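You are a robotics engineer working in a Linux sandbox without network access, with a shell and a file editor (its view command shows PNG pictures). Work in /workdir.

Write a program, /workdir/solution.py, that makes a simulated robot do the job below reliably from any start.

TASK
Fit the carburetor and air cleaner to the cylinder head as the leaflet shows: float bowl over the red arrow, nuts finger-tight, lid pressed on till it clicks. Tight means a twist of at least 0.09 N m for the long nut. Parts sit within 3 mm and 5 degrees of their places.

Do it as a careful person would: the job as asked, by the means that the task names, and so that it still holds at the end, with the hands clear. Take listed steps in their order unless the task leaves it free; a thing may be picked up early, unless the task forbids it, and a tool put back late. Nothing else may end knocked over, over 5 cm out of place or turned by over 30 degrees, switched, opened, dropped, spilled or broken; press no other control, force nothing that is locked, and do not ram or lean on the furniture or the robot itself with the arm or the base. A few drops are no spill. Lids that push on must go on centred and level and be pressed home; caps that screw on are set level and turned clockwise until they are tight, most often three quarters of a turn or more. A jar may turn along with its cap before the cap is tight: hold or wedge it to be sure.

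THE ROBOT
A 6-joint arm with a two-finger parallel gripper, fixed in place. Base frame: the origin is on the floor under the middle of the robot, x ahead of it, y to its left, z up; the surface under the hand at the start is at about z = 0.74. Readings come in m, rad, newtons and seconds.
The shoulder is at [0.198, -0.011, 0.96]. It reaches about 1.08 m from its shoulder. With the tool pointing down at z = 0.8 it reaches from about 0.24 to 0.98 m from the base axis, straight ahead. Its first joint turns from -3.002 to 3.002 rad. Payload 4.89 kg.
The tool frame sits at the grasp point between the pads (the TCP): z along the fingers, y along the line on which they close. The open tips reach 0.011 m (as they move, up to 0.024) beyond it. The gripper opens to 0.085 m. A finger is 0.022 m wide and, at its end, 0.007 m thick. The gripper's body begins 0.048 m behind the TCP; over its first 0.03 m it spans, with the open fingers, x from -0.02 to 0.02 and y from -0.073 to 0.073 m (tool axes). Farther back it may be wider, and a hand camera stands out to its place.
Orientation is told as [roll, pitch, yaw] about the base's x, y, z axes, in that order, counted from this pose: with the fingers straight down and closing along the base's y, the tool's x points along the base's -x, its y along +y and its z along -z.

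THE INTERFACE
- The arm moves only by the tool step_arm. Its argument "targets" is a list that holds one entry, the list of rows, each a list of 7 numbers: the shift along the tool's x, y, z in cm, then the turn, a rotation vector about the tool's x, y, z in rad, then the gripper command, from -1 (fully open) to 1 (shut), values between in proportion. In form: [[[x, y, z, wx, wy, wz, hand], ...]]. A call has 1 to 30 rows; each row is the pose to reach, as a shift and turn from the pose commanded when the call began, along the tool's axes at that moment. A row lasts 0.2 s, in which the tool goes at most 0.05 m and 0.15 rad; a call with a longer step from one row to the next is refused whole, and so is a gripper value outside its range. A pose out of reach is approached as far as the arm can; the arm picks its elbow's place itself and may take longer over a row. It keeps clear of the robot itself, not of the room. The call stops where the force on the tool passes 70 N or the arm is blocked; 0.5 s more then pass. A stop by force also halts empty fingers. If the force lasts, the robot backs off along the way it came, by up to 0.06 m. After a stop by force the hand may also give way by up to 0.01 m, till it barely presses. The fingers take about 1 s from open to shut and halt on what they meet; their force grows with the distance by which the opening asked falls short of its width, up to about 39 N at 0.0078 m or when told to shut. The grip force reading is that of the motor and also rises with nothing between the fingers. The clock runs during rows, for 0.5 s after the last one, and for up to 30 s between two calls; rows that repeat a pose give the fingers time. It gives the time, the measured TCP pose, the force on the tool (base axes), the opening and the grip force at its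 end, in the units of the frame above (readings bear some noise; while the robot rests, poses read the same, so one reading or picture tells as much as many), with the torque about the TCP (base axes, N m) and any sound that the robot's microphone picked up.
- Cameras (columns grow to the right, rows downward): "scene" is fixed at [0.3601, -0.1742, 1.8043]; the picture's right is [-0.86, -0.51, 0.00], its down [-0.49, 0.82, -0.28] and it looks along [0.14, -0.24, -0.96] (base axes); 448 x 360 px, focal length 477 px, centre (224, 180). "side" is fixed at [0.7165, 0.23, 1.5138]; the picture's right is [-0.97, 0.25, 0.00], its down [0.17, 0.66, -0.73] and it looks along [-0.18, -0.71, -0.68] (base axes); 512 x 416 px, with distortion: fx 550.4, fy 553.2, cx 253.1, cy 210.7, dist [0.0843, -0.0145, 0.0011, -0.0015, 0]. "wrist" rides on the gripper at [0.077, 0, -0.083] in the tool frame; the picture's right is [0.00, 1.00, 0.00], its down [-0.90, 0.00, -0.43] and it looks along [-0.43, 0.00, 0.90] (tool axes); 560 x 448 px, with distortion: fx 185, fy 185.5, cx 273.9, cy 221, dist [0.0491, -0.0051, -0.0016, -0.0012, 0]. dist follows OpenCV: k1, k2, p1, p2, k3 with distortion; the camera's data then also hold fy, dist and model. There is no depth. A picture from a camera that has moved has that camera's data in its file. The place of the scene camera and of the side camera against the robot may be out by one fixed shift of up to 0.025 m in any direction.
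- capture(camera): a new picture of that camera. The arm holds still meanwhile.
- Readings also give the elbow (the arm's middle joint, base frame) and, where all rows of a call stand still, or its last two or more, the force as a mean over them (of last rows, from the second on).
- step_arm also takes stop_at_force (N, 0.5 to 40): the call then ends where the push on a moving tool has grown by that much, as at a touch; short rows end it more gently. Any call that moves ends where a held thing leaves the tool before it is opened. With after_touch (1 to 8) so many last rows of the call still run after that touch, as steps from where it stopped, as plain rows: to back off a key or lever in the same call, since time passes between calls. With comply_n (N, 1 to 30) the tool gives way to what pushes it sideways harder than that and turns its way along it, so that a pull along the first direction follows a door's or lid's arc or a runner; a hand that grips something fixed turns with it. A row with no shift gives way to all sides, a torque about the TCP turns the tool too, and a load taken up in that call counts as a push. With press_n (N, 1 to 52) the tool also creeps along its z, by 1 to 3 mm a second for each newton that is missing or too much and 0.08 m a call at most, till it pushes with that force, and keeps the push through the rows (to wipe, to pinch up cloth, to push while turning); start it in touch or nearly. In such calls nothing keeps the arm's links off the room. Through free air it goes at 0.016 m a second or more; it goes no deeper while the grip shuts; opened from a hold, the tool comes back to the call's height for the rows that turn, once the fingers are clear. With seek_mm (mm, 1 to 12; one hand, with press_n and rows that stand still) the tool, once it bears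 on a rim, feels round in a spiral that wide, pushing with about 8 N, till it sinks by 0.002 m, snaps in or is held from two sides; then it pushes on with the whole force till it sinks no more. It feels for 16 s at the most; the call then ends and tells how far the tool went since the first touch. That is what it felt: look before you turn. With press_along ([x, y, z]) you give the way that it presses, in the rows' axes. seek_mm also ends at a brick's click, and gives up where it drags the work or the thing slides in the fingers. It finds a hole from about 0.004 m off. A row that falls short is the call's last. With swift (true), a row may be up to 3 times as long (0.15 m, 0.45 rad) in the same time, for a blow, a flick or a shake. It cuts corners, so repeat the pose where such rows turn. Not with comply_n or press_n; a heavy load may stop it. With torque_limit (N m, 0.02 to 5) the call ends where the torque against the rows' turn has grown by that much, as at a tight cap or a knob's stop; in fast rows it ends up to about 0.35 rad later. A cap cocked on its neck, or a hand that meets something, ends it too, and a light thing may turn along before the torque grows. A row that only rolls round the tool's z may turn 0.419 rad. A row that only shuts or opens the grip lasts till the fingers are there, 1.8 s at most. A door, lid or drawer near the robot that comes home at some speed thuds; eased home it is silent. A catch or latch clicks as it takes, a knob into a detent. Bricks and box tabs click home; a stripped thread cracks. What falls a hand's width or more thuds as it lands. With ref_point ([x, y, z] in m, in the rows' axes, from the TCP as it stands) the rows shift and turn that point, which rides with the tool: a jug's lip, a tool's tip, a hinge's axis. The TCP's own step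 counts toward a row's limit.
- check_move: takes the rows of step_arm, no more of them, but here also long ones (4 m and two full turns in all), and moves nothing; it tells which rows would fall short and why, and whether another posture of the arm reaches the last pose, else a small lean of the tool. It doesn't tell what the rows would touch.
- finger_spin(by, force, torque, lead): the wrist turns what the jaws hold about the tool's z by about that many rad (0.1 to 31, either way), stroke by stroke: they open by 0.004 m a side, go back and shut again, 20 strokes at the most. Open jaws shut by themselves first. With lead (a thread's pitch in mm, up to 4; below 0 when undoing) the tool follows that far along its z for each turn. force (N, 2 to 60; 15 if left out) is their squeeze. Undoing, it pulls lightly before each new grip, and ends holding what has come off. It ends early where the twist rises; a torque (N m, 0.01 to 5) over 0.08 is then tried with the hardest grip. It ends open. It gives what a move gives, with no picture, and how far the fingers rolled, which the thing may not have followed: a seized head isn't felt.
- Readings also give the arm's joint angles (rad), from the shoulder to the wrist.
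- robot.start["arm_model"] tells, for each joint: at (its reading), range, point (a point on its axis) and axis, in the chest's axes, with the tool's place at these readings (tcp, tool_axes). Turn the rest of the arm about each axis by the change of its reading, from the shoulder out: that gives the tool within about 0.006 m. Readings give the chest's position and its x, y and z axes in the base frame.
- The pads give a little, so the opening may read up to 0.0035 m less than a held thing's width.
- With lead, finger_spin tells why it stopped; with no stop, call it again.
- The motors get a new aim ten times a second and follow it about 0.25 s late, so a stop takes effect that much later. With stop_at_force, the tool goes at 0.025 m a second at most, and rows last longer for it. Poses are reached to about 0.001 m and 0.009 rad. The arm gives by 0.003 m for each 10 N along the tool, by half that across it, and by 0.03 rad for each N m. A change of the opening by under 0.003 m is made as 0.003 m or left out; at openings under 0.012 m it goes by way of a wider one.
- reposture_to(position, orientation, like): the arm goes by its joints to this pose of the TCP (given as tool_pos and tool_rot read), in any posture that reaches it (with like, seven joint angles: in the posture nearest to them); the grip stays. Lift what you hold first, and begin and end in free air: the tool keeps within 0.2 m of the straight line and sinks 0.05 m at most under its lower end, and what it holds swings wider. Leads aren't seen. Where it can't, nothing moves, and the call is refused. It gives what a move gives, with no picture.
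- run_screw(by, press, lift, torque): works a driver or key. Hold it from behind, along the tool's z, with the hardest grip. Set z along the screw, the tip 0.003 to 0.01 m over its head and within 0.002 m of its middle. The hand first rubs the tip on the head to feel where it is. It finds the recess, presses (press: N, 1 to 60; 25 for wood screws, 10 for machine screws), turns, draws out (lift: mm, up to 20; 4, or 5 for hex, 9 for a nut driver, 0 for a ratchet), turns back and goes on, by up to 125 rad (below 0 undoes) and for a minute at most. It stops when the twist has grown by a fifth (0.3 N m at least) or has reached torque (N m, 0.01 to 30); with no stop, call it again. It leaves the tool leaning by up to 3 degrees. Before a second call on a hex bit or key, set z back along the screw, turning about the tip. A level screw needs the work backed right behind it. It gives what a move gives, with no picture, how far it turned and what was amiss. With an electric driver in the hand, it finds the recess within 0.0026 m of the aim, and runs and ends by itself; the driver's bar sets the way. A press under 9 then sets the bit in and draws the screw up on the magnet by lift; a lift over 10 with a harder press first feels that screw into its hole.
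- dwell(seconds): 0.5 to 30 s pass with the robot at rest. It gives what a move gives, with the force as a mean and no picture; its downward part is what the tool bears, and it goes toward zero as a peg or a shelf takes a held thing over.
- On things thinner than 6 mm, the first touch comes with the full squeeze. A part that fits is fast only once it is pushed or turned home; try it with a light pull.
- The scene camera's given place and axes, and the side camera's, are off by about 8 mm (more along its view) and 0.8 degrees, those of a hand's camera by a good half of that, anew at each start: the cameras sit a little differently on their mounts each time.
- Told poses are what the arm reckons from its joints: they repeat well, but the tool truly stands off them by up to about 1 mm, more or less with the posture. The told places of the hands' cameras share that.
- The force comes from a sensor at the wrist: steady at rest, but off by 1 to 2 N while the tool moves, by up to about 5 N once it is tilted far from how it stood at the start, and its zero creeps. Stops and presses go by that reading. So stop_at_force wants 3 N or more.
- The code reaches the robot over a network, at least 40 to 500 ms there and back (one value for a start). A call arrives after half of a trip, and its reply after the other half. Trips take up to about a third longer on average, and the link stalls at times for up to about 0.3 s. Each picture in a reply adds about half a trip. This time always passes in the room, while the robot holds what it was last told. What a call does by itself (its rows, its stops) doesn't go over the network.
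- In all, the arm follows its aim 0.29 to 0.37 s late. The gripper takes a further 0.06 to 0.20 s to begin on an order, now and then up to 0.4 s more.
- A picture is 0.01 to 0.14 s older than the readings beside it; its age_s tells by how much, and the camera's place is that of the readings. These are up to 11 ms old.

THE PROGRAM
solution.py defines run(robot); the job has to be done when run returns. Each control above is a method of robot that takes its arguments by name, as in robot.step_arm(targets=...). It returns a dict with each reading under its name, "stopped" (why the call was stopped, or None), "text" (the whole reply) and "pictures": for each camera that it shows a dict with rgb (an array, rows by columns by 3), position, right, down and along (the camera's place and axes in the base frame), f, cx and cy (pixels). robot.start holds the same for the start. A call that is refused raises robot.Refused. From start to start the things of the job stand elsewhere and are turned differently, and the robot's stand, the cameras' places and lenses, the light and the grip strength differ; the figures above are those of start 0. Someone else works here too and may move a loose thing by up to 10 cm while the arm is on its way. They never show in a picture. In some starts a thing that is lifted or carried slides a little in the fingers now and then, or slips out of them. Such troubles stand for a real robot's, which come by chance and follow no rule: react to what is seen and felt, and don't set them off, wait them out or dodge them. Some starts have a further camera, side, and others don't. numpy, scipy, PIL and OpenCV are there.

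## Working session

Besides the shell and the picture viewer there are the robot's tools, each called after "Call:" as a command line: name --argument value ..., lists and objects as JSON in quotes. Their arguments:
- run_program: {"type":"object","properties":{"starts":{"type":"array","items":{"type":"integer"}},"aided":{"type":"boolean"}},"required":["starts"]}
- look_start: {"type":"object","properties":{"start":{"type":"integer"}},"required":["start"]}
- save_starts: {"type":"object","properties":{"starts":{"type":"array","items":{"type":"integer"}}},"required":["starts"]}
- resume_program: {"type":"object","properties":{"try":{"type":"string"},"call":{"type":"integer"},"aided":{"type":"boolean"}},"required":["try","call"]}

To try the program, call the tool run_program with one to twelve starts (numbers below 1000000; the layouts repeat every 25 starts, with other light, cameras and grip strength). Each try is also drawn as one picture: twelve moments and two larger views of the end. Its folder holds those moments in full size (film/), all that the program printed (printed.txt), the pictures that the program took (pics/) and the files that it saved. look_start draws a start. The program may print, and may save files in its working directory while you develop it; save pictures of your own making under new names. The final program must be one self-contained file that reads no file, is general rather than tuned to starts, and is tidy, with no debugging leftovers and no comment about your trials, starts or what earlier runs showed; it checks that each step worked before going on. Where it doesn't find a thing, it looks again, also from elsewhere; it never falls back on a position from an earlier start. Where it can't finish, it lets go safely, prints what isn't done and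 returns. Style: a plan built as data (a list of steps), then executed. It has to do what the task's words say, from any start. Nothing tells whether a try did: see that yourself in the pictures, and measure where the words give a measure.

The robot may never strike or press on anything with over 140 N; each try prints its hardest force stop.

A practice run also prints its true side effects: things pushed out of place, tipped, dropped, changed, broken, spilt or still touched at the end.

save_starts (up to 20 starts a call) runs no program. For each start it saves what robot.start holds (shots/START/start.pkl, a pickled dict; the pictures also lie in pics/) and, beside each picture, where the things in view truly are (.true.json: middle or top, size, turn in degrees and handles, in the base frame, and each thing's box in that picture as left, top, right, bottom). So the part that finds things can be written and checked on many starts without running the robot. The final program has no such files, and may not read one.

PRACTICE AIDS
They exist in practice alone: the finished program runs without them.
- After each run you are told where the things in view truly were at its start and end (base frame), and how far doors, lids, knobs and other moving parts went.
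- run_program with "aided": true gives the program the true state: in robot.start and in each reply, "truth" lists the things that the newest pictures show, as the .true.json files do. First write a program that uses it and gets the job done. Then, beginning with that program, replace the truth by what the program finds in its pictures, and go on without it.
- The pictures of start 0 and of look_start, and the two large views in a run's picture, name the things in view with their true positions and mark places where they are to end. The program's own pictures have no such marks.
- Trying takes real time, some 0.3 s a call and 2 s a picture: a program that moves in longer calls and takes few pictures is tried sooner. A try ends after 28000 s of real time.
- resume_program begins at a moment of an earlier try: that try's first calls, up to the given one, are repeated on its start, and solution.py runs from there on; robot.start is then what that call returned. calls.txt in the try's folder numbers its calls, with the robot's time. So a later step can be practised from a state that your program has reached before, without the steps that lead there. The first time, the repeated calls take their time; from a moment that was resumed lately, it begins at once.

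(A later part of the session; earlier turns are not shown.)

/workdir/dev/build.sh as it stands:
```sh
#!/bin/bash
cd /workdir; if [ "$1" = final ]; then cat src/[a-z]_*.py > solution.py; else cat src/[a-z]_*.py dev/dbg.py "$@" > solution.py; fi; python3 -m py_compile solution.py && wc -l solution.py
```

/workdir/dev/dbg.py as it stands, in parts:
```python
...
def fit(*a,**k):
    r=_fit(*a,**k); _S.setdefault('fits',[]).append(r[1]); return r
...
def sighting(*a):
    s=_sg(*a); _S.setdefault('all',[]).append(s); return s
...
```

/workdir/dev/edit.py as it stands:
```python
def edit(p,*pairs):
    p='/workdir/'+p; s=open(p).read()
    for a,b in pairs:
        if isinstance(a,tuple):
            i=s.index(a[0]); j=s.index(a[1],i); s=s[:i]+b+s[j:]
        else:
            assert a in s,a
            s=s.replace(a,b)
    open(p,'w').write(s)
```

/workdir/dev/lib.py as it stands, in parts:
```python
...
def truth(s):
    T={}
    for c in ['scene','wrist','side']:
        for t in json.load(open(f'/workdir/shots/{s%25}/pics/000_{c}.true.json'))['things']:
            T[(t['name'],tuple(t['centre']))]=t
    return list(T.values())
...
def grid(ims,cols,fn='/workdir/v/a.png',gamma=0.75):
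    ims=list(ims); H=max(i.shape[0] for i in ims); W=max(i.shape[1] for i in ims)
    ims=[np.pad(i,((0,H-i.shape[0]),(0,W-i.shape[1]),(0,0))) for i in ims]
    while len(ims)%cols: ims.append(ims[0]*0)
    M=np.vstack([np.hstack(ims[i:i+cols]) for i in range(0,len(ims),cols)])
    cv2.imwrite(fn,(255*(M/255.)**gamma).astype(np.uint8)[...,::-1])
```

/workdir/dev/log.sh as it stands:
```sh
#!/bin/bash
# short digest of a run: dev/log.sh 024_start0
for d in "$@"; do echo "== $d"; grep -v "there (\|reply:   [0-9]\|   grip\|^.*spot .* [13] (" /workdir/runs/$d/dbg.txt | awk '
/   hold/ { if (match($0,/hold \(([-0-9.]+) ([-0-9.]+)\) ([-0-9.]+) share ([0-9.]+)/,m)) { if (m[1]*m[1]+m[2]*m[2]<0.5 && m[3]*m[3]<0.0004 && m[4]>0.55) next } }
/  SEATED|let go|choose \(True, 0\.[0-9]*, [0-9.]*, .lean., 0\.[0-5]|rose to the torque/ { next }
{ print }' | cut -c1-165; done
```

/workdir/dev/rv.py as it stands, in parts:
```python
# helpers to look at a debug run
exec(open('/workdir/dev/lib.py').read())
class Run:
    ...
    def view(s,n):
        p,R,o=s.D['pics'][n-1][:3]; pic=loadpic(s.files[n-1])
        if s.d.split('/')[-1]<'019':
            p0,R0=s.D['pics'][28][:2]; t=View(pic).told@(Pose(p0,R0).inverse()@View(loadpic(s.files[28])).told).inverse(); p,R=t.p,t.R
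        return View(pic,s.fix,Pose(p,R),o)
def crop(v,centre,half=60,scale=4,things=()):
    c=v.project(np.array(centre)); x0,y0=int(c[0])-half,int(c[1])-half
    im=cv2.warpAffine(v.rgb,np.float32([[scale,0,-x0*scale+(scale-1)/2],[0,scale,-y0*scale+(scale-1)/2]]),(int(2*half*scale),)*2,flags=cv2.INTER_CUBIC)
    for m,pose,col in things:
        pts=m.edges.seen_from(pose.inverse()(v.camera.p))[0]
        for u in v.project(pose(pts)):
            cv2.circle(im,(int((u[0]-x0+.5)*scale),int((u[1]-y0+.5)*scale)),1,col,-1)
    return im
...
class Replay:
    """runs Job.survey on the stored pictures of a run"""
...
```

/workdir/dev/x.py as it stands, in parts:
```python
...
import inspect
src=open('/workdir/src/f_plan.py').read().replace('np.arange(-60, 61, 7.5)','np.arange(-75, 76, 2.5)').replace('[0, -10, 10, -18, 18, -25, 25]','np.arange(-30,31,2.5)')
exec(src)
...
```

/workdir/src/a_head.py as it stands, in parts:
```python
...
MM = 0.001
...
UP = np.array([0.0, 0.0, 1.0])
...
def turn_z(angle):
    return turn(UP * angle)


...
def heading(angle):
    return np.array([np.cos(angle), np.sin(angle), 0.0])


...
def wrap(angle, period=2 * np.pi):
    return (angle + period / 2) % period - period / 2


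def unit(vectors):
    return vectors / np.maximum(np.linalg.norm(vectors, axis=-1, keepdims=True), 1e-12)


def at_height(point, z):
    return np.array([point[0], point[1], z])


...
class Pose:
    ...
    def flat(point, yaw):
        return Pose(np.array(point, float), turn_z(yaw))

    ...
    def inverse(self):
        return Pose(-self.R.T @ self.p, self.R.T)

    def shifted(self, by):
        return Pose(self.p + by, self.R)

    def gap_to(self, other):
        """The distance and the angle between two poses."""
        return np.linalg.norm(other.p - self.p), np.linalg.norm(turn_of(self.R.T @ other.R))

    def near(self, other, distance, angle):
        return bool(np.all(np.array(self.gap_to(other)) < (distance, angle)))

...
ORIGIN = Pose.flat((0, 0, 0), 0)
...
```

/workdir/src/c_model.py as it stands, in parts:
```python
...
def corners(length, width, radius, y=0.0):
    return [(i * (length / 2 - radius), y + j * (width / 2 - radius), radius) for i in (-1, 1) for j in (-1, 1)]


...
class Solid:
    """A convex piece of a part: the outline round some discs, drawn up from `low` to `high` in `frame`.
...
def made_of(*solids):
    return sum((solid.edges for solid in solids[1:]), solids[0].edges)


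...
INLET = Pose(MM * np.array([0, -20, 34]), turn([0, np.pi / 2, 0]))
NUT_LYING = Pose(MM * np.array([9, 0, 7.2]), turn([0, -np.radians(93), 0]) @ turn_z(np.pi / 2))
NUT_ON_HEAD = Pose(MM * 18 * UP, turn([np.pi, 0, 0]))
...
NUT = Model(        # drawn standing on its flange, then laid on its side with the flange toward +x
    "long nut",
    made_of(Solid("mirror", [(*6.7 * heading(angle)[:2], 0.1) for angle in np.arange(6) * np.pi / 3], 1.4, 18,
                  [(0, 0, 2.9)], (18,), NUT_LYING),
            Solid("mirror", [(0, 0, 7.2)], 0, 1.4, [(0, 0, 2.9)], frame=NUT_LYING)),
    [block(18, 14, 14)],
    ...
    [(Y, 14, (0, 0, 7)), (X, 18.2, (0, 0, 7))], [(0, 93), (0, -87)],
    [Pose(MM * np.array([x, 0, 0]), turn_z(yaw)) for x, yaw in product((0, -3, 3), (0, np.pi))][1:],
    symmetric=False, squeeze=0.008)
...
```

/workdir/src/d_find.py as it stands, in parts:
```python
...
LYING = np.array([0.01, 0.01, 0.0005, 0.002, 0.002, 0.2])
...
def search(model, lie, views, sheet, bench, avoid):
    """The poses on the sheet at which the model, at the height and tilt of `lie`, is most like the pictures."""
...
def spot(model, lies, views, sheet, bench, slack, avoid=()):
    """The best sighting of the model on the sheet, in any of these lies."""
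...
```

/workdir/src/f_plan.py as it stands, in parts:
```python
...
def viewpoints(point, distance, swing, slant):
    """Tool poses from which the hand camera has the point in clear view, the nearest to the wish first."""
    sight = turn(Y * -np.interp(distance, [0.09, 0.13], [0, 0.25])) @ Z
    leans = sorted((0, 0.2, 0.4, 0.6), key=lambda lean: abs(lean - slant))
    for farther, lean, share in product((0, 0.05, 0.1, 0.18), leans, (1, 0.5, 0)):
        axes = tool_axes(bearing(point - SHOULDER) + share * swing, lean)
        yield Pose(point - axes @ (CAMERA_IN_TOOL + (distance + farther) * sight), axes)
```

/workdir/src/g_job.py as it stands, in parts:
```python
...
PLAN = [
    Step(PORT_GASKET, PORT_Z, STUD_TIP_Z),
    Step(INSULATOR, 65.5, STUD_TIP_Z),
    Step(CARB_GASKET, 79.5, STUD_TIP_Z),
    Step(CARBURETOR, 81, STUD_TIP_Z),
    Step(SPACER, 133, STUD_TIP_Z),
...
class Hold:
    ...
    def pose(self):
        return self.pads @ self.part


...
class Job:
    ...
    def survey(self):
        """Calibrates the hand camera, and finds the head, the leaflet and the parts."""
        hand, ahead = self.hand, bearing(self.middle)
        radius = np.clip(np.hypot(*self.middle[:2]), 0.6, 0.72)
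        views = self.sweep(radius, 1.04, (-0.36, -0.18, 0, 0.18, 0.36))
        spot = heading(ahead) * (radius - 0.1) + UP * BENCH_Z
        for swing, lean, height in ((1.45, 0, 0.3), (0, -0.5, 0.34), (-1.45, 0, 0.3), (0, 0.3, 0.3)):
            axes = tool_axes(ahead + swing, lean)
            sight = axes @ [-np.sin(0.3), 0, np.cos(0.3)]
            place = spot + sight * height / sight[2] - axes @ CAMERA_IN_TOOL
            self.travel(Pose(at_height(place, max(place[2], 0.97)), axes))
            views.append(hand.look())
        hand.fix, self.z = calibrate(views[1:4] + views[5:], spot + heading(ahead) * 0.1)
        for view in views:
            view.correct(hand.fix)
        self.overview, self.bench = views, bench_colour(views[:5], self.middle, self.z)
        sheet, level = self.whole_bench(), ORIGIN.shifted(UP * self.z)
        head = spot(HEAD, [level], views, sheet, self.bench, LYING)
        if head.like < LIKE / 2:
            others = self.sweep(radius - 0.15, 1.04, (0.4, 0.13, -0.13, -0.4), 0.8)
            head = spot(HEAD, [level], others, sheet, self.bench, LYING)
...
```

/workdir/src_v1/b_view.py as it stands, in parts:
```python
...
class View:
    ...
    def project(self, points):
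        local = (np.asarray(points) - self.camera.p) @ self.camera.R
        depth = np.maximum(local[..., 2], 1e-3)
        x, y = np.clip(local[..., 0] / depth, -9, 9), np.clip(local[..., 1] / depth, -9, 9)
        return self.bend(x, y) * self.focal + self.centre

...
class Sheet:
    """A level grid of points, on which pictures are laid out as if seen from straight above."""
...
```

```bash
cd /workdir && cat > /tmp/ed4.py <<'E'
import sys; sys.path.insert(0,'/workdir/dev')
from edit import edit
edit('src/g_job.py',
('        spot = heading(ahead) * (radius - 0.1)','        focus = heading(ahead) * (radius - 0.1)'),
('place = spot + sight','place = focus + sight'),
('views[5:], spot + heading','views[5:], focus + heading'))
E
python3 /tmp/ed4.py; python3 -m pyflakes <(cat src/[a-z]_*.py) 2>&1 | head; cat > dev/t14.py <<'E'
exec(open('/workdir/dev/rv.py').read())
def one(d):
    k=int(d.split('start')[1]); r=Run('/workdir/runs/'+d); j=Replay(r,k); t=time.time(); out=[]
    s0=j.sight
    def sight(step,*a):
        s=s0(step,*a); out.append(f'{s.like:.2f}'); return s
    j.sight=sight; j.survey(); T=truth(k); txt=f'{d} {time.time()-t:.0f}s fixed {len(j.fixed)} head {j.head.gap_to(r.head)[0]*1000:.2f} '+' '.join(out)+' | '
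    for s in PLAN:
        if s not in j.places: txt+=f'MISSING {s.model.name} '; continue
        p=j.places[s]; c=p((s.model.corners.min(0)+s.model.corners.max(0))/2); t=min((t for t in T if t['name']==s.model.name),key=lambda t:np.linalg.norm(t['centre']-c))
        txt+=f"{np.hypot(*(t['centre']-c)[:2])*1000:.0f}"+('' if s.model is NUT else f"/{np.degrees(wrap(p.yaw-np.radians(t['yaw']),np.pi*(2-s.model.symmetric))):.0f}")+' '
    return txt
if __name__=='__main__':
    from multiprocessing import Pool
    cv2.setNumThreads(0)
    with Pool(2) as p:
        for l in p.imap(one,sys.argv[1:]): print(l)
E
export OMP_NUM_THREADS=1 OPENBLAS_NUM_THREADS=1; python3 dev/t14.py 028_start0 028_start1 028_start4 029_start5 029_start6 029_start7 029_start8 030_start2 2>&1 | grep -v Warn
```

```text
python3.13: No module named pyflakes
028_start0 50s fixed 11 head 0.11 0.95 0.72 0.90 0.68 0.84 0.68 0.81 0.83 0.86 | 1/0 2/-0 1/0 4/0 1/0 1/1 0 1 1/-0 1/0 1/0 
028_start1 51s fixed 11 head 0.09 0.94 0.68 0.87 0.71 0.79 0.69 0.79 0.78 0.85 | 1/0 1/0 0/0 3/1 1/0 1/-0 0 4 1/-0 0/0 1/1 
028_start4 52s fixed 11 head 0.14 0.96 0.77 0.93 0.63 0.83 0.71 0.80 0.83 0.91 | 1/-0 1/-0 2/-0 4/-0 1/-0 1/0 2 3 1/0 0/0 1/0 
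029_start5 54s fixed 11 head 0.03 0.89 0.65 0.79 0.49 0.77 0.56 0.75 0.53 0.85 | 0/0 1/0 1/-0 3/-0 1/-1 1/0 1 1 0/0 1/0 1/0 
029_start6 55s fixed 11 head 0.06 0.86 0.61 0.85 0.52 0.65 0.56 0.76 0.82 0.76 | 1/0 2/-1 1/-0 3/1 1/-1 1/-0 2 3 1/0 1/0 1/0 
029_start7 57s fixed 11 head 0.03 0.91 0.50 0.87 0.56 0.76 0.58 0.79 0.72 0.66 | 1/-0 1/-1 1/-0 3/-1 1/0 2/-1 1 2 1/-0 1/0 1/-0 
029_start8 57s fixed 11 head 0.12 0.92 0.61 0.85 0.63 0.79 0.60 0.78 0.78 0.76 | 1/-1 0/-0 1/-0 3/-1 1/-1 1/-0 3 5 1/-0 1/0 1/-0 
030_start2 57s fixed 11 head 0.07 0.91 0.61 0.88 0.54 0.77 0.51 0.73 0.71 0.72 | 0/0 1/-1 1/0 4/0 0/-0 0/-0 1 2 1/0 1/0 1/0 
```

```bash
cd /workdir && dev/build.sh
```

```text
1749 solution.py
```

Call:
run_program --starts '[8]' --aided true

```text
start 8: the program ran to its end; ended at 1803 s after 739 calls; force stops 0; side effects: none; picture: runs/032_start8/film.png
truly, at the start (base frame, m): port gasket middle [0.573, 0.493, 0.755], turned -104.0 degrees; insulator block middle [0.662, 0.706, 0.747], turned 6.0 degrees; carburetor gasket middle [0.636, 0.477, 0.755], turned -104.0 degrees; carburetor middle [0.707, 0.608, 0.766], turned 107.0 degrees; spacer plate middle [0.699, 0.461, 0.756], turned -104.0 degrees; air cleaner base middle [0.487, 0.343, 0.746], turned 102.0 degrees; pleated filter middle [0.593, 0.091, 0.754], turned -46.0 degrees; foam pad middle [0.718, 0.118, 0.744], turned -88.0 degrees; long nut middle [0.643, 0.218, 0.747], turned 94.0 degrees; long nut middle [0.841, -0.019, 0.747], turned -21.0 degrees; air cleaner lid middle [0.637, -0.078, 0.761], turned -133.0 degrees; gasket stand middle [0.636, 0.477, 0.747], turned -104.0 degrees
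truly, at the end (base frame, m): port gasket middle [0.615, 0.351, 0.805], turned -92.0 degrees; insulator block middle [0.627, 0.351, 0.812], turned -90.0 degrees; carburetor gasket middle [0.615, 0.35, 0.82], turned -90.0 degrees; carburetor middle [0.603, 0.347, 0.847], turned -90.0 degrees; spacer plate middle [0.615, 0.35, 0.875], turned -90.0 degrees; air cleaner base middle [0.614, 0.349, 0.883], turned 90.0 degrees; pleated filter middle [0.614, 0.349, 0.895], turned 90.0 degrees; foam pad middle [0.615, 0.35, 0.913], turned 90.0 degrees; long nut middle [0.615, 0.372, 0.89], turned -41.0 degrees; long nut middle [0.615, 0.329, 0.89], turned 155.0 degrees; air cleaner lid middle [0.614, 0.349, 0.902], turned -90.0 degrees; gasket stand middle [0.635, 0.479, 0.747], turned -104.0 degrees; carburetor leaflet middle [0.96, 0.286, 0.873], turned -91.0 degrees
port gasket: fitted
insulator block: it slipped in the fingers
insulator block: fitted
carburetor gasket: fitted
carburetor: fitted
spacer plate: it slipped in the fingers
spacer plate: fitted
air cleaner base: fitted
long nut: it is no longer where it was seen
long nut: it is no longer where it was seen
long nut: fitted
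long nut: fitted
pleated filter: fitted
foam pad: fitted
air cleaner lid: fitted
```

```bash
cd /workdir; dev/log.sh 032_start8; grep -n "long nut" -A3 runs/032_start8/dbg.txt | sed -n 1,50p | cut -c1-170
```

```text
== 032_start8
[75s p12] SURVEY [-1.261 -0.014 -8.45  -9.801 11.034  4.86 ] 0.7405 (615.2 350.4 740.1) rv(0.000 0.001 -1.570) 0.79 11 missing []
[79s p13] spot port gasket 1  (572.7 493.6 754.5) [0 0 76] 0.94 w14.1  1s TRUE (573.0 493.0 755.0) yaw -104 tilt 0
[106s p18]    hold (-1.0 -1.2) 0.002 share 0.65 0.65 n=197 TRUE (-0.5 1.0 1.9) tilt 3
[151s p22] spot insulator block 2  (663.4 694.1 739.1) [0 0 6] 0.69 w19.0 /8.9 2s TRUE (662.0 706.0 747.0) yaw 6 tilt 0
[177s p26]     reply: stopped in row 3: the held thing left the to   (-342.8 48.9 95.5) [-0.1, -0.6, -1.3] 0.0552
[177s p26] !! TROUBLE travel it slipped in the fingers
[177s p26]   recover insulator block held (664.3 691.5 859.9)
[199s p29] spot insulator block 3 FALLEN (661.5 697.6 739.1) [0 1 4] 0.71 w23.9 /18.7 11s TRUE (660.0 710.0 747.0) yaw 4 tilt 0
[237s p32] spot insulator block 3 FALLEN (661.6 697.5 739.3) [0 0 4] 0.66 w22.0 /17.9 6s TRUE (660.0 710.0 747.0) yaw 4 tilt 0
[325s p40] spot carburetor gasket 1  (635.8 477.2 754.7) [-0 -0 76] 0.93 w13.9 /2.8 1s TRUE (636.0 477.0 755.0) yaw -104 tilt 0
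[399s p49] spot carburetor 2  (696.0 601.5 739.4) [0 -0 107] 0.58 w21.0 /9.5 2s TRUE (707.0 608.0 766.0) yaw 107 tilt 0
[476s p57] spot spacer plate 1  (698.7 461.5 754.5) [-0 -0 76] 0.96 w14.3  1s TRUE (699.0 461.0 756.0) yaw -104 tilt 0
[502s p61]     reply: stopped in row 4: the held thing left the to thud  (-45.0 32.9 162.1) [0.2, -0.5, -0.5] 0.056
[502s p61] !! TROUBLE travel it slipped in the fingers
[502s p61]   recover spacer plate held (650.9 394.9 922.1)
[521s p64] spot spacer plate 3 FALLEN (688.0 424.4 751.4) [38 -21 129] 0.60 w15.5 /5.8 3s TRUE (689.0 424.0 753.0) yaw -54 tilt 43
[546s p67] spot spacer plate 3 FALLEN (688.2 423.9 751.3) [40 -17 126] 0.72 w18.5 /8.8 1s TRUE (689.0 424.0 753.0) yaw -54 tilt 43
[546s p67]   choose (False, 2.58, 0.0588, 'lean', 0.4) RESCUE (0.0 7.1 19.8) slope 0.29
[563s p70]   free place (741.2 376.4 740.5) rv(-0.000 -0.000 -3.032)
[578s p70]     reply: stopped in row 2: touch as was asked; the co   (-25.8 126.6 1.5) [-1.0, -0.1, -1.8] 0.0588
[601s p73] spot spacer plate 3 FALLEN (741.7 376.8 741.6) [-0 0 -173] 0.98 w25.4 /2.7 2s TRUE (741.0 377.0 742.0) yaw 7 tilt 0
[630s p76] spot spacer plate 3 FALLEN (741.7 376.8 740.1) [1 -0 6] 0.78 w20.3 /5.7 1s TRUE (741.0 377.0 742.0) yaw 7 tilt 0
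[694s p84] spot air cleaner base 1  (487.4 343.4 739.5) [0 0 102] 0.59 w12.5  1s TRUE (487.0 343.0 746.0) yaw 102 tilt 0
[775s p94] spot long nut 3  (639.1 218.5 740.7) [-0 0 98] 0.33 w7.3 /6.3 1s TRUE (643.0 218.0 747.0) yaw 94 tilt 93
[790s p95]    NOT THERE (639.1 218.5 740.7) rv(-0.000 0.000 1.910) 0.26 TRUE (643.0 218.0 747.0) yaw 94 tilt 93
[790s p95] !! TROUBLE take it is no longer where it was seen
[790s p95]   recover long nut  (640.7 209.2 814.0)
[811s p98] spot long nut 3  (640.1 216.9 740.6) [-0 -0 -75] 0.33 w7.2 /6.6 1s TRUE (643.0 218.0 747.0) yaw 94 tilt 93
[811s p98]   choose (False, 2.11, 0.0138, 'lean', 0.0)
[824s p99]    NOT THERE (639.6 217.9 740.6) rv(-0.000 -0.000 -1.496) 0.34 TRUE (643.0 218.0 747.0) yaw 94 tilt 93
[824s p99] !! TROUBLE take it is no longer where it was seen
[824s p99]   recover long nut  (639.2 220.5 811.4)
[849s p102] spot long nut 3  (639.1 216.7 740.7) [-0 -0 97] 0.33 w7.2 /6.0 1s TRUE (643.0 218.0 747.0) yaw 94 tilt 93
[887s p107]    hold (0.1 0.1) 0.002 share 0.51 0.71 n=72 TRUE (0.6 -0.3 5.7) tilt 172
[897s p107]     reply: stopped in row 3: touch as was asked; the co   (-21.4 -0.3 152.9) [-3.9, 0.2, -3.2] 0.014
[899s p108]    hold (-1.1 1.3) 0.007 share 0.51 0.71 n=72 TRUE (1.0 0.4 7.7) tilt 172
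[909s p108]     reply: stopped in row 3: touch as was asked; the co   (-21.2 0.0 149.5) [-2.8, 0.6, -3.5] 0.014
[938s p113]   NOT SEATED long nut (-21.7 -0.3 164.7) rv(-3.131 -0.002 -0.008) 0.73 
[938s p113]   choose (False, 2.28, 0.014, 'lean', 0.7) RESCUE (13.7 -0.0 10.4) slope 0.0
[964s p116]   free place (501.2 436.4 755.5) rv(-0.000 -0.000 -2.189)
[988s p116]     reply: stopped in row 2: touch as was asked; the co   (-79.0 -119.4 22.9) [-2.2, 0.9, -3.5] 0.0136
[1020s p119] spot long nut 3 FALLEN (503.6 441.2 739.3) [1 4 53] 0.63 w14.1 /13.2 6s TRUE (504.0 441.0 747.0) yaw -126 tilt 93
[1049s p122] spot long nut 3 FALLEN (503.9 441.2 740.0) [-1 -2 -126] 0.55 w12.0 /10.3 1s TRUE (504.0 441.0 747.0) yaw -126 tilt 93
[1094s p127]     reply: stopped in row 2: touch as was asked; the co   (-21.5 0.0 148.1) [-3.5, 0.2, -3.8] 0.014
[1325s p134] spot long nut 3  (840.7 -18.9 739.7) [-0 0 161] 0.54 w11.7 /9.9 1s TRUE (841.0 -19.0 747.0) yaw -21 tilt 93
[1573s p144] spot pleated filter 1  (639.4 48.0 740.4) [-0 -0 132] 0.77 w10.8 /3.0 1s TRUE (639.0 48.0 754.0) yaw -48 tilt 0
[1642s p153] spot foam pad 1  (717.6 118.2 740.4) [-0 0 92] 0.73 w8.9 /2.2 1s TRUE (718.0 118.0 744.0) yaw -88 tilt 0
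[1664s p157]    hold (-0.0 1.2) -0.003 share 0.89 0.89 n=102 TRUE (-0.7 0.7 4.0) tilt 0
[1677s p158]    hold (-0.1 1.3) -0.005 share 0.73 0.73 n=102 TRUE (-0.5 -0.2 4.9) tilt 0
[1689s p159]    hold (-0.1 1.2) -0.008 share 0.80 0.80 n=102 TRUE (-0.1 0.0 4.6) tilt 0
[1712s p162] spot air cleaner lid 1  (636.9 -78.1 739.8) [-0 0 47] 0.72 w10.4 /2.8 1s TRUE (637.0 -78.0 761.0) yaw -133 tilt 0
[1785s p170]     reply: stopped in row 4: touch as was asked; the co   (614.9 349.6 948.2) [-1.5, -1.7, 0.9] 0.0295
[1791s p170]     reply:  snap  (614.9 349.7 946.8) [-9.3, -4.1, 39.3] 0.0293
[1792s p170]     reply: stopped in row 4: the held thing left the to   (614.4 349.3 965.5) [-2.0, -1.7, -1.0] 0.03
102:[775s p94] spot long nut 3  (639.1 218.5 740.7) [-0 0 98] 0.33 w7.3 /6.3 1s TRUE (643.0 218.0 747.0) yaw 94 tilt 93
103-[775s p94]   choose (True, 0.79, 0.0138, 'lean', 0.52)
104-[790s p95]    NOT THERE (639.1 218.5 740.7) rv(-0.000 0.000 1.910) 0.26 TRUE (643.0 218.0 747.0) yaw 94 tilt 93
105-[790s p95] !! TROUBLE take it is no longer where it was seen
106:[790s p95]   recover long nut  (640.7 209.2 814.0)
107:[811s p98] spot long nut 3  (640.1 216.9 740.6) [-0 -0 -75] 0.33 w7.2 /6.6 1s TRUE (643.0 218.0 747.0) yaw 94 tilt 93
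108-[811s p98]   choose (False, 2.11, 0.0138, 'lean', 0.0)
109-[824s p99]    NOT THERE (639.6 217.9 740.6) rv(-0.000 -0.000 -1.496) 0.34 TRUE (643.0 218.0 747.0) yaw 94 tilt 93
110-[824s p99] !! TROUBLE take it is no longer where it was seen
111:[824s p99]   recover long nut  (639.2 220.5 811.4)
112:[849s p102] spot long nut 3  (639.1 216.7 740.7) [-0 -0 97] 0.33 w7.2 /6.0 1s TRUE (643.0 218.0 747.0) yaw 94 tilt 93
113-[849s p102]   choose (True, 0.79, 0.0138, 'lean', 0.52)
114-[864s p103]    there (637.1 217.8 740.7) rv(0.000 -0.000 1.642) 0.33 
115-[871s p104]    there (636.8 217.0 740.7) rv(0.000 -0.000 1.640) 0.27 
--
124:[938s p113]   NOT SEATED long nut (-21.7 -0.3 164.7) rv(-3.131 -0.002 -0.008) 0.73 
125-[938s p113]   choose (False, 2.28, 0.014, 'lean', 0.7) RESCUE (13.7 -0.0 10.4) slope 0.0
126-[951s p114]    there (607.7 371.7 895.4) rv(2.142 -0.012 2.280) 0.74 
127-[958s p115]    there (609.4 371.4 895.5) rv(-2.150 -0.010 -2.289) 0.73 
--
133:[1020s p119] spot long nut 3 FALLEN (503.6 441.2 739.3) [1 4 53] 0.63 w14.1 /13.2 6s TRUE (504.0 441.0 747.0) yaw -126 tilt 93
134:[1049s p122] spot long nut 3 FALLEN (503.9 441.2 740.0) [-1 -2 -126] 0.55 w12.0 /10.3 1s TRUE (504.0 441.0 747.0) yaw -126 tilt 93
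135-[1049s p122]   choose (True, 0.77, 0.0138, 'lean', 0.39)
136-[1060s p123]    there (504.5 441.8 740.2) rv(-0.000 -0.000 -2.193) 0.61 
137-[1067s p124]    there (504.0 441.7 740.2) rv(-0.000 -0.000 -2.211) 0.58 
--
144:[1107s p129]   SEATED long nut (-21.7 0.1 146.6) rv(0.014 -0.002 0.023) 0.73 TRUE (615.0 372.0 896.0) yaw 0 tilt 0
145-[1183s p129]     reply:   18.5 (615.6 371.8 916.1) [-2.3, -0.1, 0.2] 0.0192
146-[1245s p129]     reply:   15.708 (615.5 371.6 913.3) [-1.8, -0.7, -0.6] 0.0192
147-[1280s p129]     reply: the twist at the wrist rose to the torque as  3.962 (615.2 371.5 912.5) [-2.5, -0.8, -0.5] 0.0192
--
149:[1293s p131]   SEATED long nut (-21.6 0.2 140.4) rv(0.017 -0.011 0.337) 0.75 TRUE (615.0 372.0 890.0) yaw -41 tilt 0
150:[1325s p134] spot long nut 3  (840.7 -18.9 739.7) [-0 0 161] 0.54 w11.7 /9.9 1s TRUE (841.0 -19.0 747.0) yaw -21 tilt 93
151-[1325s p134]   choose (True, 0.77, 0.0138, 'lean', 0.39)
152-[1334s p135]    there (840.8 -19.0 739.7) rv(-0.000 -0.000 2.754) 0.62 
153-[1341s p136]    there (840.7 -19.0 739.7) rv(-0.000 -0.000 2.774) 0.74 
--
159:[1381s p141]   SEATED long nut (21.3 0.0 146.8) rv(0.016 0.003 -0.267) 0.71 TRUE (615.0 328.0 896.0) yaw 165 tilt 0
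160-[1458s p141]     reply:   18.326 (615.5 328.8 916.5) [-2.0, -1.4, -1.2] 0.0192
161-[1520s p141]     reply:   15.708 (615.2 328.8 915.0) [-2.4, -1.7, -0.4] 0.0192
162-[1553s p141]     reply: the twist at the wrist rose to the torque as  3.508 (615.4 328.8 914.3) [-1.9, -2.1, -0.4] 0.0192
--
164:[1566s p143]   SEATED long nut (21.2 0.1 140.5) rv(0.024 0.002 -0.301) 0.68 TRUE (615.0 329.0 890.0) yaw 155 tilt 0
165-[1573s p144] spot pleated filter 1  (639.4 48.0 740.4) [-0 -0 132] 0.77 w10.8 /3.0 1s TRUE (639.0 48.0 754.0) yaw -48 tilt 0
166-[1573s p144]   choose (True, 0.04, 0.0454, 'lean', 0.0)
167-[1580s p145]    there (639.4 48.3 740.5) rv(-0.000 0.000 2.311) 0.93 
```

```bash
cd /workdir && cat > dev/t13.py <<'E'
exec(open('/workdir/dev/rv.py').read())
r=Run('/workdir/runs/032_start8'); ims=[]
for ns,c in (((92,93,94,95),(643,218,747)),((120,121,122,123),(504,441,747)),((132,133,134,135),(841,-19,747))):
    for n in ns:
        v=r.view(n); c_=np.array(c)*MM; d=c_-v.camera.p; print(n,round(np.linalg.norm(d),3),'off vertical',round(np.degrees(np.arccos(-unit(d)[2]))),v.project(c_).round())
        ims.append(crop(v,c_,40,3.75))
grid(ims,4)
E
python3 dev/t13.py
```

```text
92 0.093 off vertical 28 [275. 150.]
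93 0.092 off vertical 39 [266. 147.]
94 0.092 off vertical 39 [266. 147.]
95 0.187 off vertical 5 [276. 250.]
120 0.092 off vertical 27 [273. 143.]
121 0.092 off vertical 26 [275. 143.]
122 0.091 off vertical 27 [274. 143.]
123 0.183 off vertical 10 [273. 241.]
132 0.093 off vertical 29 [283. 150.]
133 0.091 off vertical 26 [263. 140.]
134 0.094 off vertical 30 [270. 155.]
135 0.183 off vertical 10 [273. 241.]
```

View /workdir/v/a.png

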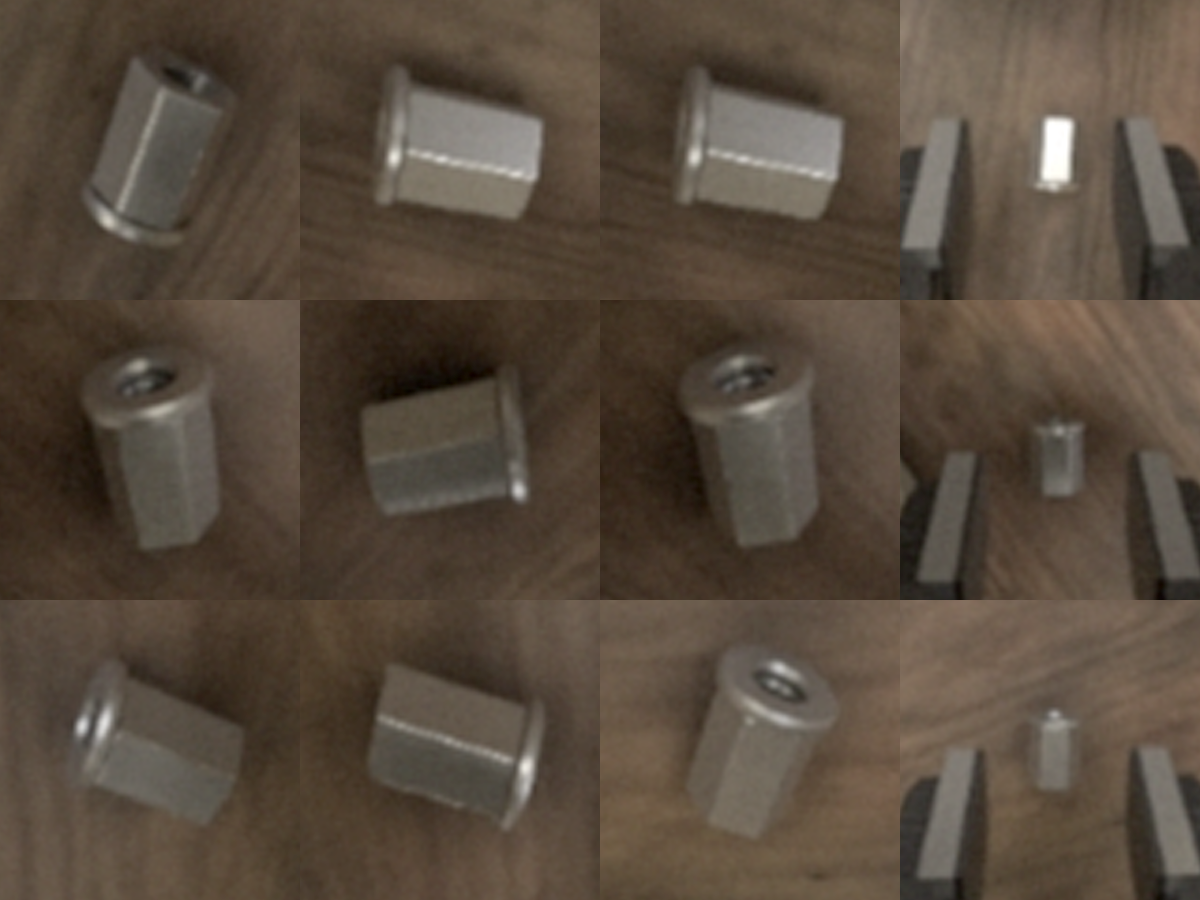

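```bash
cd /workdir && cat > dev/t13.py <<'E'
exec(open('/workdir/dev/rv.py').read())
r=Run('/workdir/runs/032_start8'); ims=[]
C=[([r.view(n) for n in ns],Pose.flat(at_height(np.array(c)*MM,r.z),np.radians(y))) for ns,c,y in (((92,93,94),(643,218,747),-86),((120,121,122),(504,441,747),-126),((132,133,134),(841,-19,747),160))]
def nut(R=6.7,F=7.2,T=1.4,L=18,H=2.9):
    return made_of(Solid("mirror", [(*R * heading(angle)[:2], 0.1) for angle in np.arange(6) * np.pi / 3], T, L,[(0, 0, H)], (L,), NUT_LYING),Solid("mirror", [(0, 0, F)], 0, T, [(0, 0, H)], frame=NUT_LYING))
def sc(e):
    o=[]
    for vs,p in C:
        q,s=fit(e,p,vs,LYING); q,s=fit(e,q,vs,LYING); o.append(s)
    return np.mean(o)
for vs,p in C:
    print('guesses',[(round(s,2),(p.inverse()@g).p[:2].round(4)*1000,round(np.degrees((p.inverse()@g).yaw))) for s,g in search(NUT,ORIGIN.shifted(UP*r.z),vs,Sheet(p.p,.09,.09,.001),r.bench,[])])
    s=sighting(NUT,p,vs,r.bench,LYING); s=sighting(NUT,s.pose,vs,r.bench,LYING); print(s.like,s.weight,(p.inverse()@s.pose).p*1000)
    ims+=[crop(v,p(NUT.centre),36,4.1,[(NUT,s.pose,(0,255,0))]) for v in vs[:2]]
base=dict(R=6.7,F=7.2,T=1.4,L=18,H=2.9)
for k,vals in dict(R=(6.3,6.5,6.7,6.9),F=(7,7.2,7.4,7.6),T=(1.2,1.5,1.8,2.1),L=(17.4,17.7,18,18.3),H=(2.6,2.9,3.2)).items():
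    o=[sc(nut(**{**base,k:v})) for v in vals]; print(k,vals,np.round(o,3)); base[k]=vals[int(np.argmax(o))]
grid(ims,4)
E
python3 dev/t13.py
```

```text
guesses [(0.46, array([-0.5, -7. ]), -174), (0.46, array([-0.5, -7. ]), 6), (0.28, array([ 11.7, -76. ]), 176), (0.28, array([ 55.2, -42. ]), -174)]
0.6031754493041324 13.18735218394768 [-0.1737  0.6694 -0.877 ]
guesses [(0.44, array([0., 0.]), 176), (0.43, array([0., 0.]), -4), (0.36, array([-82.8,  42.5]), -74), (0.36, array([-82.8,  42.5]), 106)]
0.5038689502395889 10.970003537527619 [-0.488  -0.0216 -0.3685]
guesses [(0.44, array([0., 0.]), 180), (0.43, array([0., 0.]), 0), (0.2, array([ -40.6, -110.6]), 10), (0.2, array([ -40.6, -110.6]), -170)]
0.5471782701402284 11.748415695045605 [ 0.2986  0.0292 -0.7694]
R (6.3, 6.5, 6.7, 6.9) [0.479 0.526 0.566 0.61 ]
F (7, 7.2, 7.4, 7.6) [0.604 0.61  0.613 0.629]
T (1.2, 1.5, 1.8, 2.1) [0.621 0.638 0.632 0.589]
L (17.4, 17.7, 18, 18.3) [0.604 0.635 0.638 0.619]
H (2.6, 2.9, 3.2) [0.64  0.638 0.644]
```

View /workdir/v/a.png

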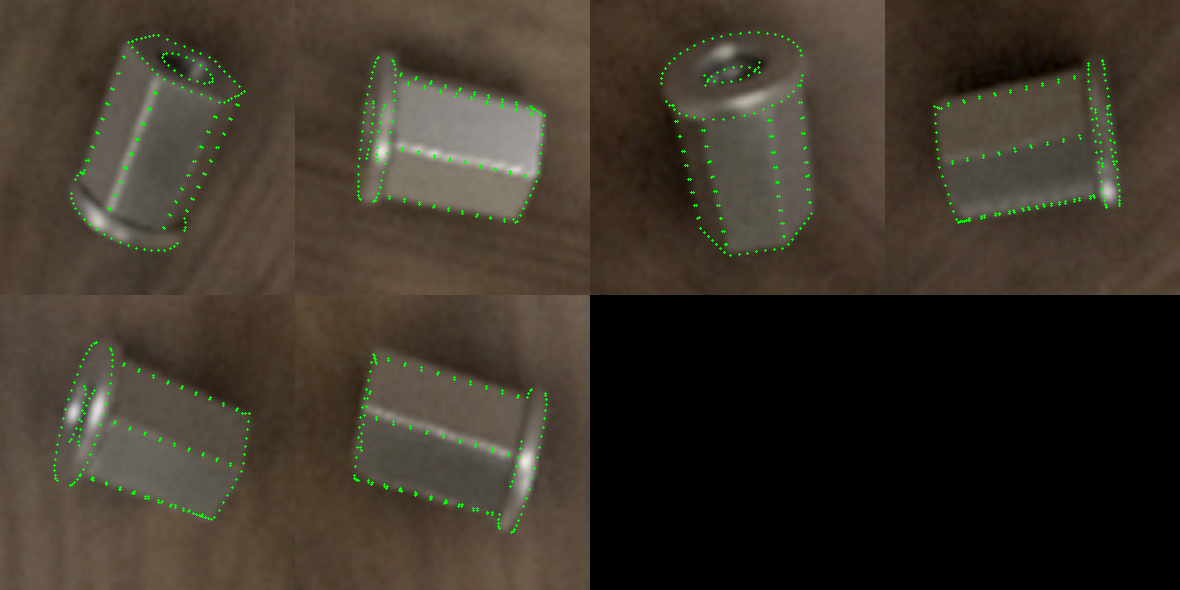

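```bash
cd /workdir && cat > /tmp/ed5.py <<'E'
import sys; sys.path.insert(0,'/workdir/dev')
from edit import edit
edit('src/c_model.py',
('np.array([9, 0, 7.2])','np.array([9, 0, 7.0])'),
('(*6.7 * heading(angle)[:2], 0.1) for angle in np.arange(6) * np.pi / 3], 1.4, 18,\n                  [(0, 0, 2.9)]','(*6.85 * heading(angle)[:2], 0.1) for angle in np.arange(6) * np.pi / 3], 1.5, 18,\n                  [(0, 0, 3)]'),
('[(0, 0, 7.2)], 0, 1.4, [(0, 0, 2.9)]','[(0, 0, 7.5)], 0, 1.5, [(0, 0, 3)]'),
('[Pose(MM * np.array([x, 0, 0]), turn_z(yaw)) for x, yaw in product((0, -3, 3), (0, np.pi))][1:]','[Pose.flat((x * MM, y * MM, 0), yaw) for x, y, yaw in product((0, -3, 3), (0, -3, 3, -6, 6), (0, np.pi))][1:]'))
edit('src/f_plan.py',('leans, (1, 0.5, 0))','leans, (1, 0.7, 0.4, 0))'))
E
python3 /tmp/ed5.py; cat > dev/t15.py <<'E'
exec(open('/workdir/dev/rv.py').read())
for d,ns,c in (('032_start8',(92,93,94),(643,218,747)),('032_start8',(96,97,98),(643,218,747)),('032_start8',(120,121,122),(504,441,747)),('032_start8',(132,133,134),(841,-19,747)),('029_start7',(77,78,79),(502,-889,747)),('029_start5',(66,67,68),(565,61,747))):
    r=Run('/workdir/runs/'+d); vs=[r.view(k) for k in ns]; t=time.time(); log=[]
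    s0=globals().setdefault('_s0',sighting)
    def sighting(*a): s=s0(*a); log.append(s); return s
    s=spot(NUT,[ORIGIN.shifted(UP*r.z)],vs,Sheet(np.array(c)*MM,.09,.09,.001),r.bench,LYING)
    o=max((e for e in log if not e.pose.near(s.pose,.2,1)),key=lambda e:e.weight)
    print(d,round(time.time()-t),(s.pose.p*1000-c).round(1),round(np.degrees(s.pose.yaw)),f'{s.like:.2f} {s.weight:.1f} / {o.weight:.1f}')
E
python3 dev/t15.py; dev/build.sh
```

```text
032_start8 3 [ 0.7  0.2 -7.3] -88 0.64 14.2 / 12.1
032_start8 3 [ 0.4 -0.1 -7. ] -87 0.59 13.0 / 11.4
032_start8 3 [ 0.2  0.5 -7.1] -127 0.60 13.3 / 9.2
032_start8 3 [ 0.  -0.1 -7.4] 159 0.60 13.1 / 9.6
029_start7 3 [-1.  -1.2 -6.7] -88 0.66 14.7 / 10.7
029_start5 3 [-0.6  0.4 -6.6] -128 0.47 10.3 / 9.0
1749 solution.py
```

Call:
run_program --starts '[6,7,9,10]' --aided true

```text
start 6: the program ran to its end; ended at 1591 s after 584 calls; force stops 0; side effects: none; picture: runs/033_start6/film.png
truly, at the start (base frame, m): port gasket middle [0.711, 0.474, 0.755], turned -94.0 degrees; insulator block middle [0.538, 0.426, 0.747], turned -31.0 degrees; carburetor gasket middle [0.776, 0.47, 0.755], turned -94.0 degrees; carburetor middle [0.912, 0.568, 0.766], turned 168.0 degrees; spacer plate middle [0.841, 0.466, 0.756], turned -94.0 degrees; air cleaner base middle [0.536, 0.251, 0.746], turned 123.0 degrees; pleated filter middle [0.831, -0.072, 0.754], turned 112.0 degrees; foam pad middle [0.66, 0.144, 0.744], turned 72.0 degrees; long nut middle [0.832, 0.366, 0.747], turned -140.0 degrees; long nut middle [0.731, -0.03, 0.747], turned -112.0 degrees; air cleaner lid middle [0.879, 0.073, 0.761], turned -79.0 degrees
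truly, at the end (base frame, m): port gasket middle [0.715, 0.35, 0.805], turned -91.0 degrees; insulator block middle [0.728, 0.349, 0.812], turned -91.0 degrees; carburetor gasket middle [0.716, 0.35, 0.82], turned -89.0 degrees; carburetor middle [0.703, 0.347, 0.847], turned -90.0 degrees; spacer plate middle [0.716, 0.35, 0.875], turned -91.0 degrees; air cleaner base middle [0.715, 0.349, 0.883], turned -91.0 degrees; pleated filter middle [0.715, 0.349, 0.895], turned -91.0 degrees; foam pad middle [0.715, 0.35, 0.913], turned 89.0 degrees; long nut middle [0.715, 0.328, 0.89], turned -180.0 degrees; long nut middle [0.715, 0.371, 0.89], turned 160.0 degrees; air cleaner lid middle [0.715, 0.35, 0.902], turned 89.0 degrees; gasket stand middle [0.775, 0.471, 0.747], turned -94.0 degrees; carburetor leaflet middle [1.059, 0.27, 0.873], turned -90.0 degrees
port gasket: fitted
insulator block: fitted
carburetor gasket: fitted
carburetor: fitted
spacer plate: fitted
air cleaner base: fitted
long nut: fitted
long nut: fitted
pleated filter: fitted
foam pad: fitted
air cleaner lid: it is no longer where it was seen
air cleaner lid: fitted

start 7: the program ran to its end; ended at 425 s after 208 calls; force stops 0; side effects: none; picture: runs/033_start7/film.png
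truly, at the start (base frame, m): port gasket middle [0.805, -0.19, 0.755], turned -159.0 degrees; insulator block middle [1.043, -0.268, 0.747], turned 126.0 degrees; carburetor gasket middle [0.829, -0.251, 0.755], turned -159.0 degrees; carburetor middle [0.964, -0.406, 0.766], turned 44.0 degrees; spacer plate middle [0.852, -0.311, 0.756], turned -159.0 degrees; air cleaner base middle [0.527, -0.613, 0.746], turned 167.0 degrees; pleated filter middle [0.381, -0.722, 0.754], turned 94.0 degrees; foam pad middle [0.809, -0.509, 0.744], turned -1.0 degrees; long nut middle [0.486, -0.709, 0.747], turned 151.0 degrees; long nut middle [0.502, -0.889, 0.747], turned 92.0 degrees; air cleaner lid middle [0.464, -0.386, 0.761], turned 111.0 degrees; gasket stand middle [0.829, -0.25, 0.747], turned -159.0 degrees
truly, at the end (base frame, m): port gasket middle [0.683, -0.396, 0.88], turned 39.0 degrees; insulator block middle [1.043, -0.268, 0.747], turned 126.0 degrees; carburetor gasket middle [0.829, -0.251, 0.755], turned -159.0 degrees; carburetor middle [0.964, -0.406, 0.766], turned 44.0 degrees; spacer plate middle [0.852, -0.311, 0.756], turned -159.0 degrees; air cleaner base middle [0.527, -0.613, 0.746], turned 167.0 degrees; pleated filter middle [0.381, -0.722, 0.754], turned 94.0 degrees; foam pad middle [0.809, -0.509, 0.744], turned -1.0 degrees; long nut middle [0.486, -0.709, 0.747], turned 151.0 degrees; long nut middle [0.502, -0.889, 0.747], turned 92.0 degrees; air cleaner lid middle [0.464, -0.386, 0.761], turned 111.0 degrees; masking tape middle [0.615, -0.969, 0.752], turned -135.0 degrees; length of timber middle [0.357, -1.043, 0.759], turned -48.0 degrees; carburetor leaflet middle [0.869, -0.705, 0.873], turned -135.0 degrees
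port gasket: it slipped in the fingers
port gasket: it cannot be reached
port gasket: it cannot be reached
Stopped: the port gasket could not be fitted.  Not done: port gasket, insulator block, carburetor gasket, carburetor, spacer plate, air cleaner base, long nut, long nut, pleated filter, foam pad, air cleaner lid.

start 9: the program ran to its end; ended at 991 s after 456 calls; force stops 0; side effects: none; picture: runs/033_start9/film.png
truly, at the start (base frame, m): port gasket middle [0.749, -0.174, 0.755], turned -145.0 degrees; insulator block middle [0.888, -0.164, 0.747], turned -53.0 degrees; carburetor gasket middle [0.786, -0.228, 0.755], turned -145.0 degrees; carburetor middle [0.784, -0.046, 0.766], turned 142.0 degrees; spacer plate middle [0.824, -0.281, 0.756], turned -145.0 degrees; air cleaner base middle [0.611, -0.417, 0.746], turned 135.0 degrees; pleated filter middle [0.501, -0.569, 0.754], turned -74.0 degrees; foam pad middle [0.351, -0.347, 0.744], turned 62.0 degrees; long nut middle [0.55, -0.514, 0.747], turned 0.0 degrees; long nut middle [0.58, -0.723, 0.747], turned 159.0 degrees; air cleaner lid middle [0.481, -0.742, 0.761], turned 149.0 degrees
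truly, at the end (base frame, m): port gasket middle [0.647, -0.294, 0.805], turned -134.0 degrees; insulator block middle [0.656, -0.302, 0.812], turned -135.0 degrees; carburetor gasket middle [0.647, -0.293, 0.82], turned -135.0 degrees; carburetor middle [0.636, -0.286, 0.847], turned -135.0 degrees; spacer plate middle [0.647, -0.294, 0.875], turned -135.0 degrees; air cleaner base middle [0.647, -0.294, 0.883], turned -135.0 degrees; pleated filter middle [0.501, -0.569, 0.754], turned -74.0 degrees; foam pad middle [0.351, -0.347, 0.744], turned 62.0 degrees; long nut middle [0.662, -0.278, 0.89], turned 81.0 degrees; long nut middle [0.58, -0.723, 0.747], turned 159.0 degrees; air cleaner lid middle [0.481, -0.742, 0.761], turned 149.0 degrees; wheel bearing middle [1.046, 0.141, 0.746], turned -135.0 degrees; axle nut middle [1.004, 0.092, 0.746], turned -123.0 degrees; dust shield middle [1.174, 0.071, 0.748], turned -80.0 degrees; hub cap middle [1.05, 0.004, 0.754], turned -135.0 degrees; hank of rope middle [1.209, -0.262, 0.784], turned -129.0 degrees
port gasket: fitted
insulator block: fitted
carburetor gasket: fitted
carburetor: fitted
spacer plate: fitted
air cleaner base: fitted
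long nut: fitted
long nut: the fingers missed it
long nut: it cannot be reached
long nut: it is no longer where it was seen
long nut: it cannot be reached
Stopped: the long nut could not be fitted.  Not done: long nut, pleated filter, foam pad, air cleaner lid.

start 10: the program ran to its end; ended at 1343 s after 520 calls; force stops 0; side effects: none; picture: runs/033_start10/film.png
truly, at the start (base frame, m): port gasket middle [0.754, -0.137, 0.755], turned -142.0 degrees; insulator block middle [0.726, -0.029, 0.747], turned -139.0 degrees; carburetor gasket middle [0.794, -0.188, 0.755], turned -142.0 degrees; carburetor middle [0.92, -0.133, 0.766], turned 132.0 degrees; spacer plate middle [0.834, -0.24, 0.756], turned -142.0 degrees; air cleaner base middle [0.359, -0.587, 0.746], turned -175.0 degrees; pleated filter middle [0.561, -0.342, 0.754], turned 126.0 degrees; foam pad middle [0.646, -0.493, 0.744], turned -96.0 degrees; long nut middle [0.488, -0.438, 0.747], turned 2.0 degrees; long nut middle [0.554, -0.613, 0.747], turned -100.0 degrees; air cleaner lid middle [0.506, -0.74, 0.761], turned -141.0 degrees
truly, at the end (base frame, m): port gasket middle [0.718, -0.294, 0.805], turned -137.0 degrees; insulator block middle [0.726, -0.302, 0.812], turned -135.0 degrees; carburetor gasket middle [0.718, -0.294, 0.82], turned -135.0 degrees; carburetor middle [0.707, -0.287, 0.847], turned -135.0 degrees; spacer plate middle [0.718, -0.294, 0.875], turned 45.0 degrees; air cleaner base middle [0.717, -0.294, 0.883], turned -135.0 degrees; pleated filter middle [0.717, -0.295, 0.895], turned -135.0 degrees; foam pad middle [0.717, -0.295, 0.913], turned 45.0 degrees; long nut middle [0.733, -0.278, 0.89], turned 113.0 degrees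; long nut middle [0.703, -0.309, 0.89], turned 108.0 degrees; air cleaner lid middle [0.717, -0.294, 0.902], turned 45.0 degrees; gasket stand middle [0.794, -0.188, 0.747], turned -142.0 degrees; carburetor leaflet middle [0.894, -0.599, 0.873], turned -135.0 degrees
port gasket: fitted
insulator block: fitted
carburetor gasket: fitted
carburetor: fitted
spacer plate: fitted
air cleaner base: fitted
long nut: fitted
long nut: fitted
pleated filter: fitted
foam pad: fitted
air cleaner lid: fitted
```

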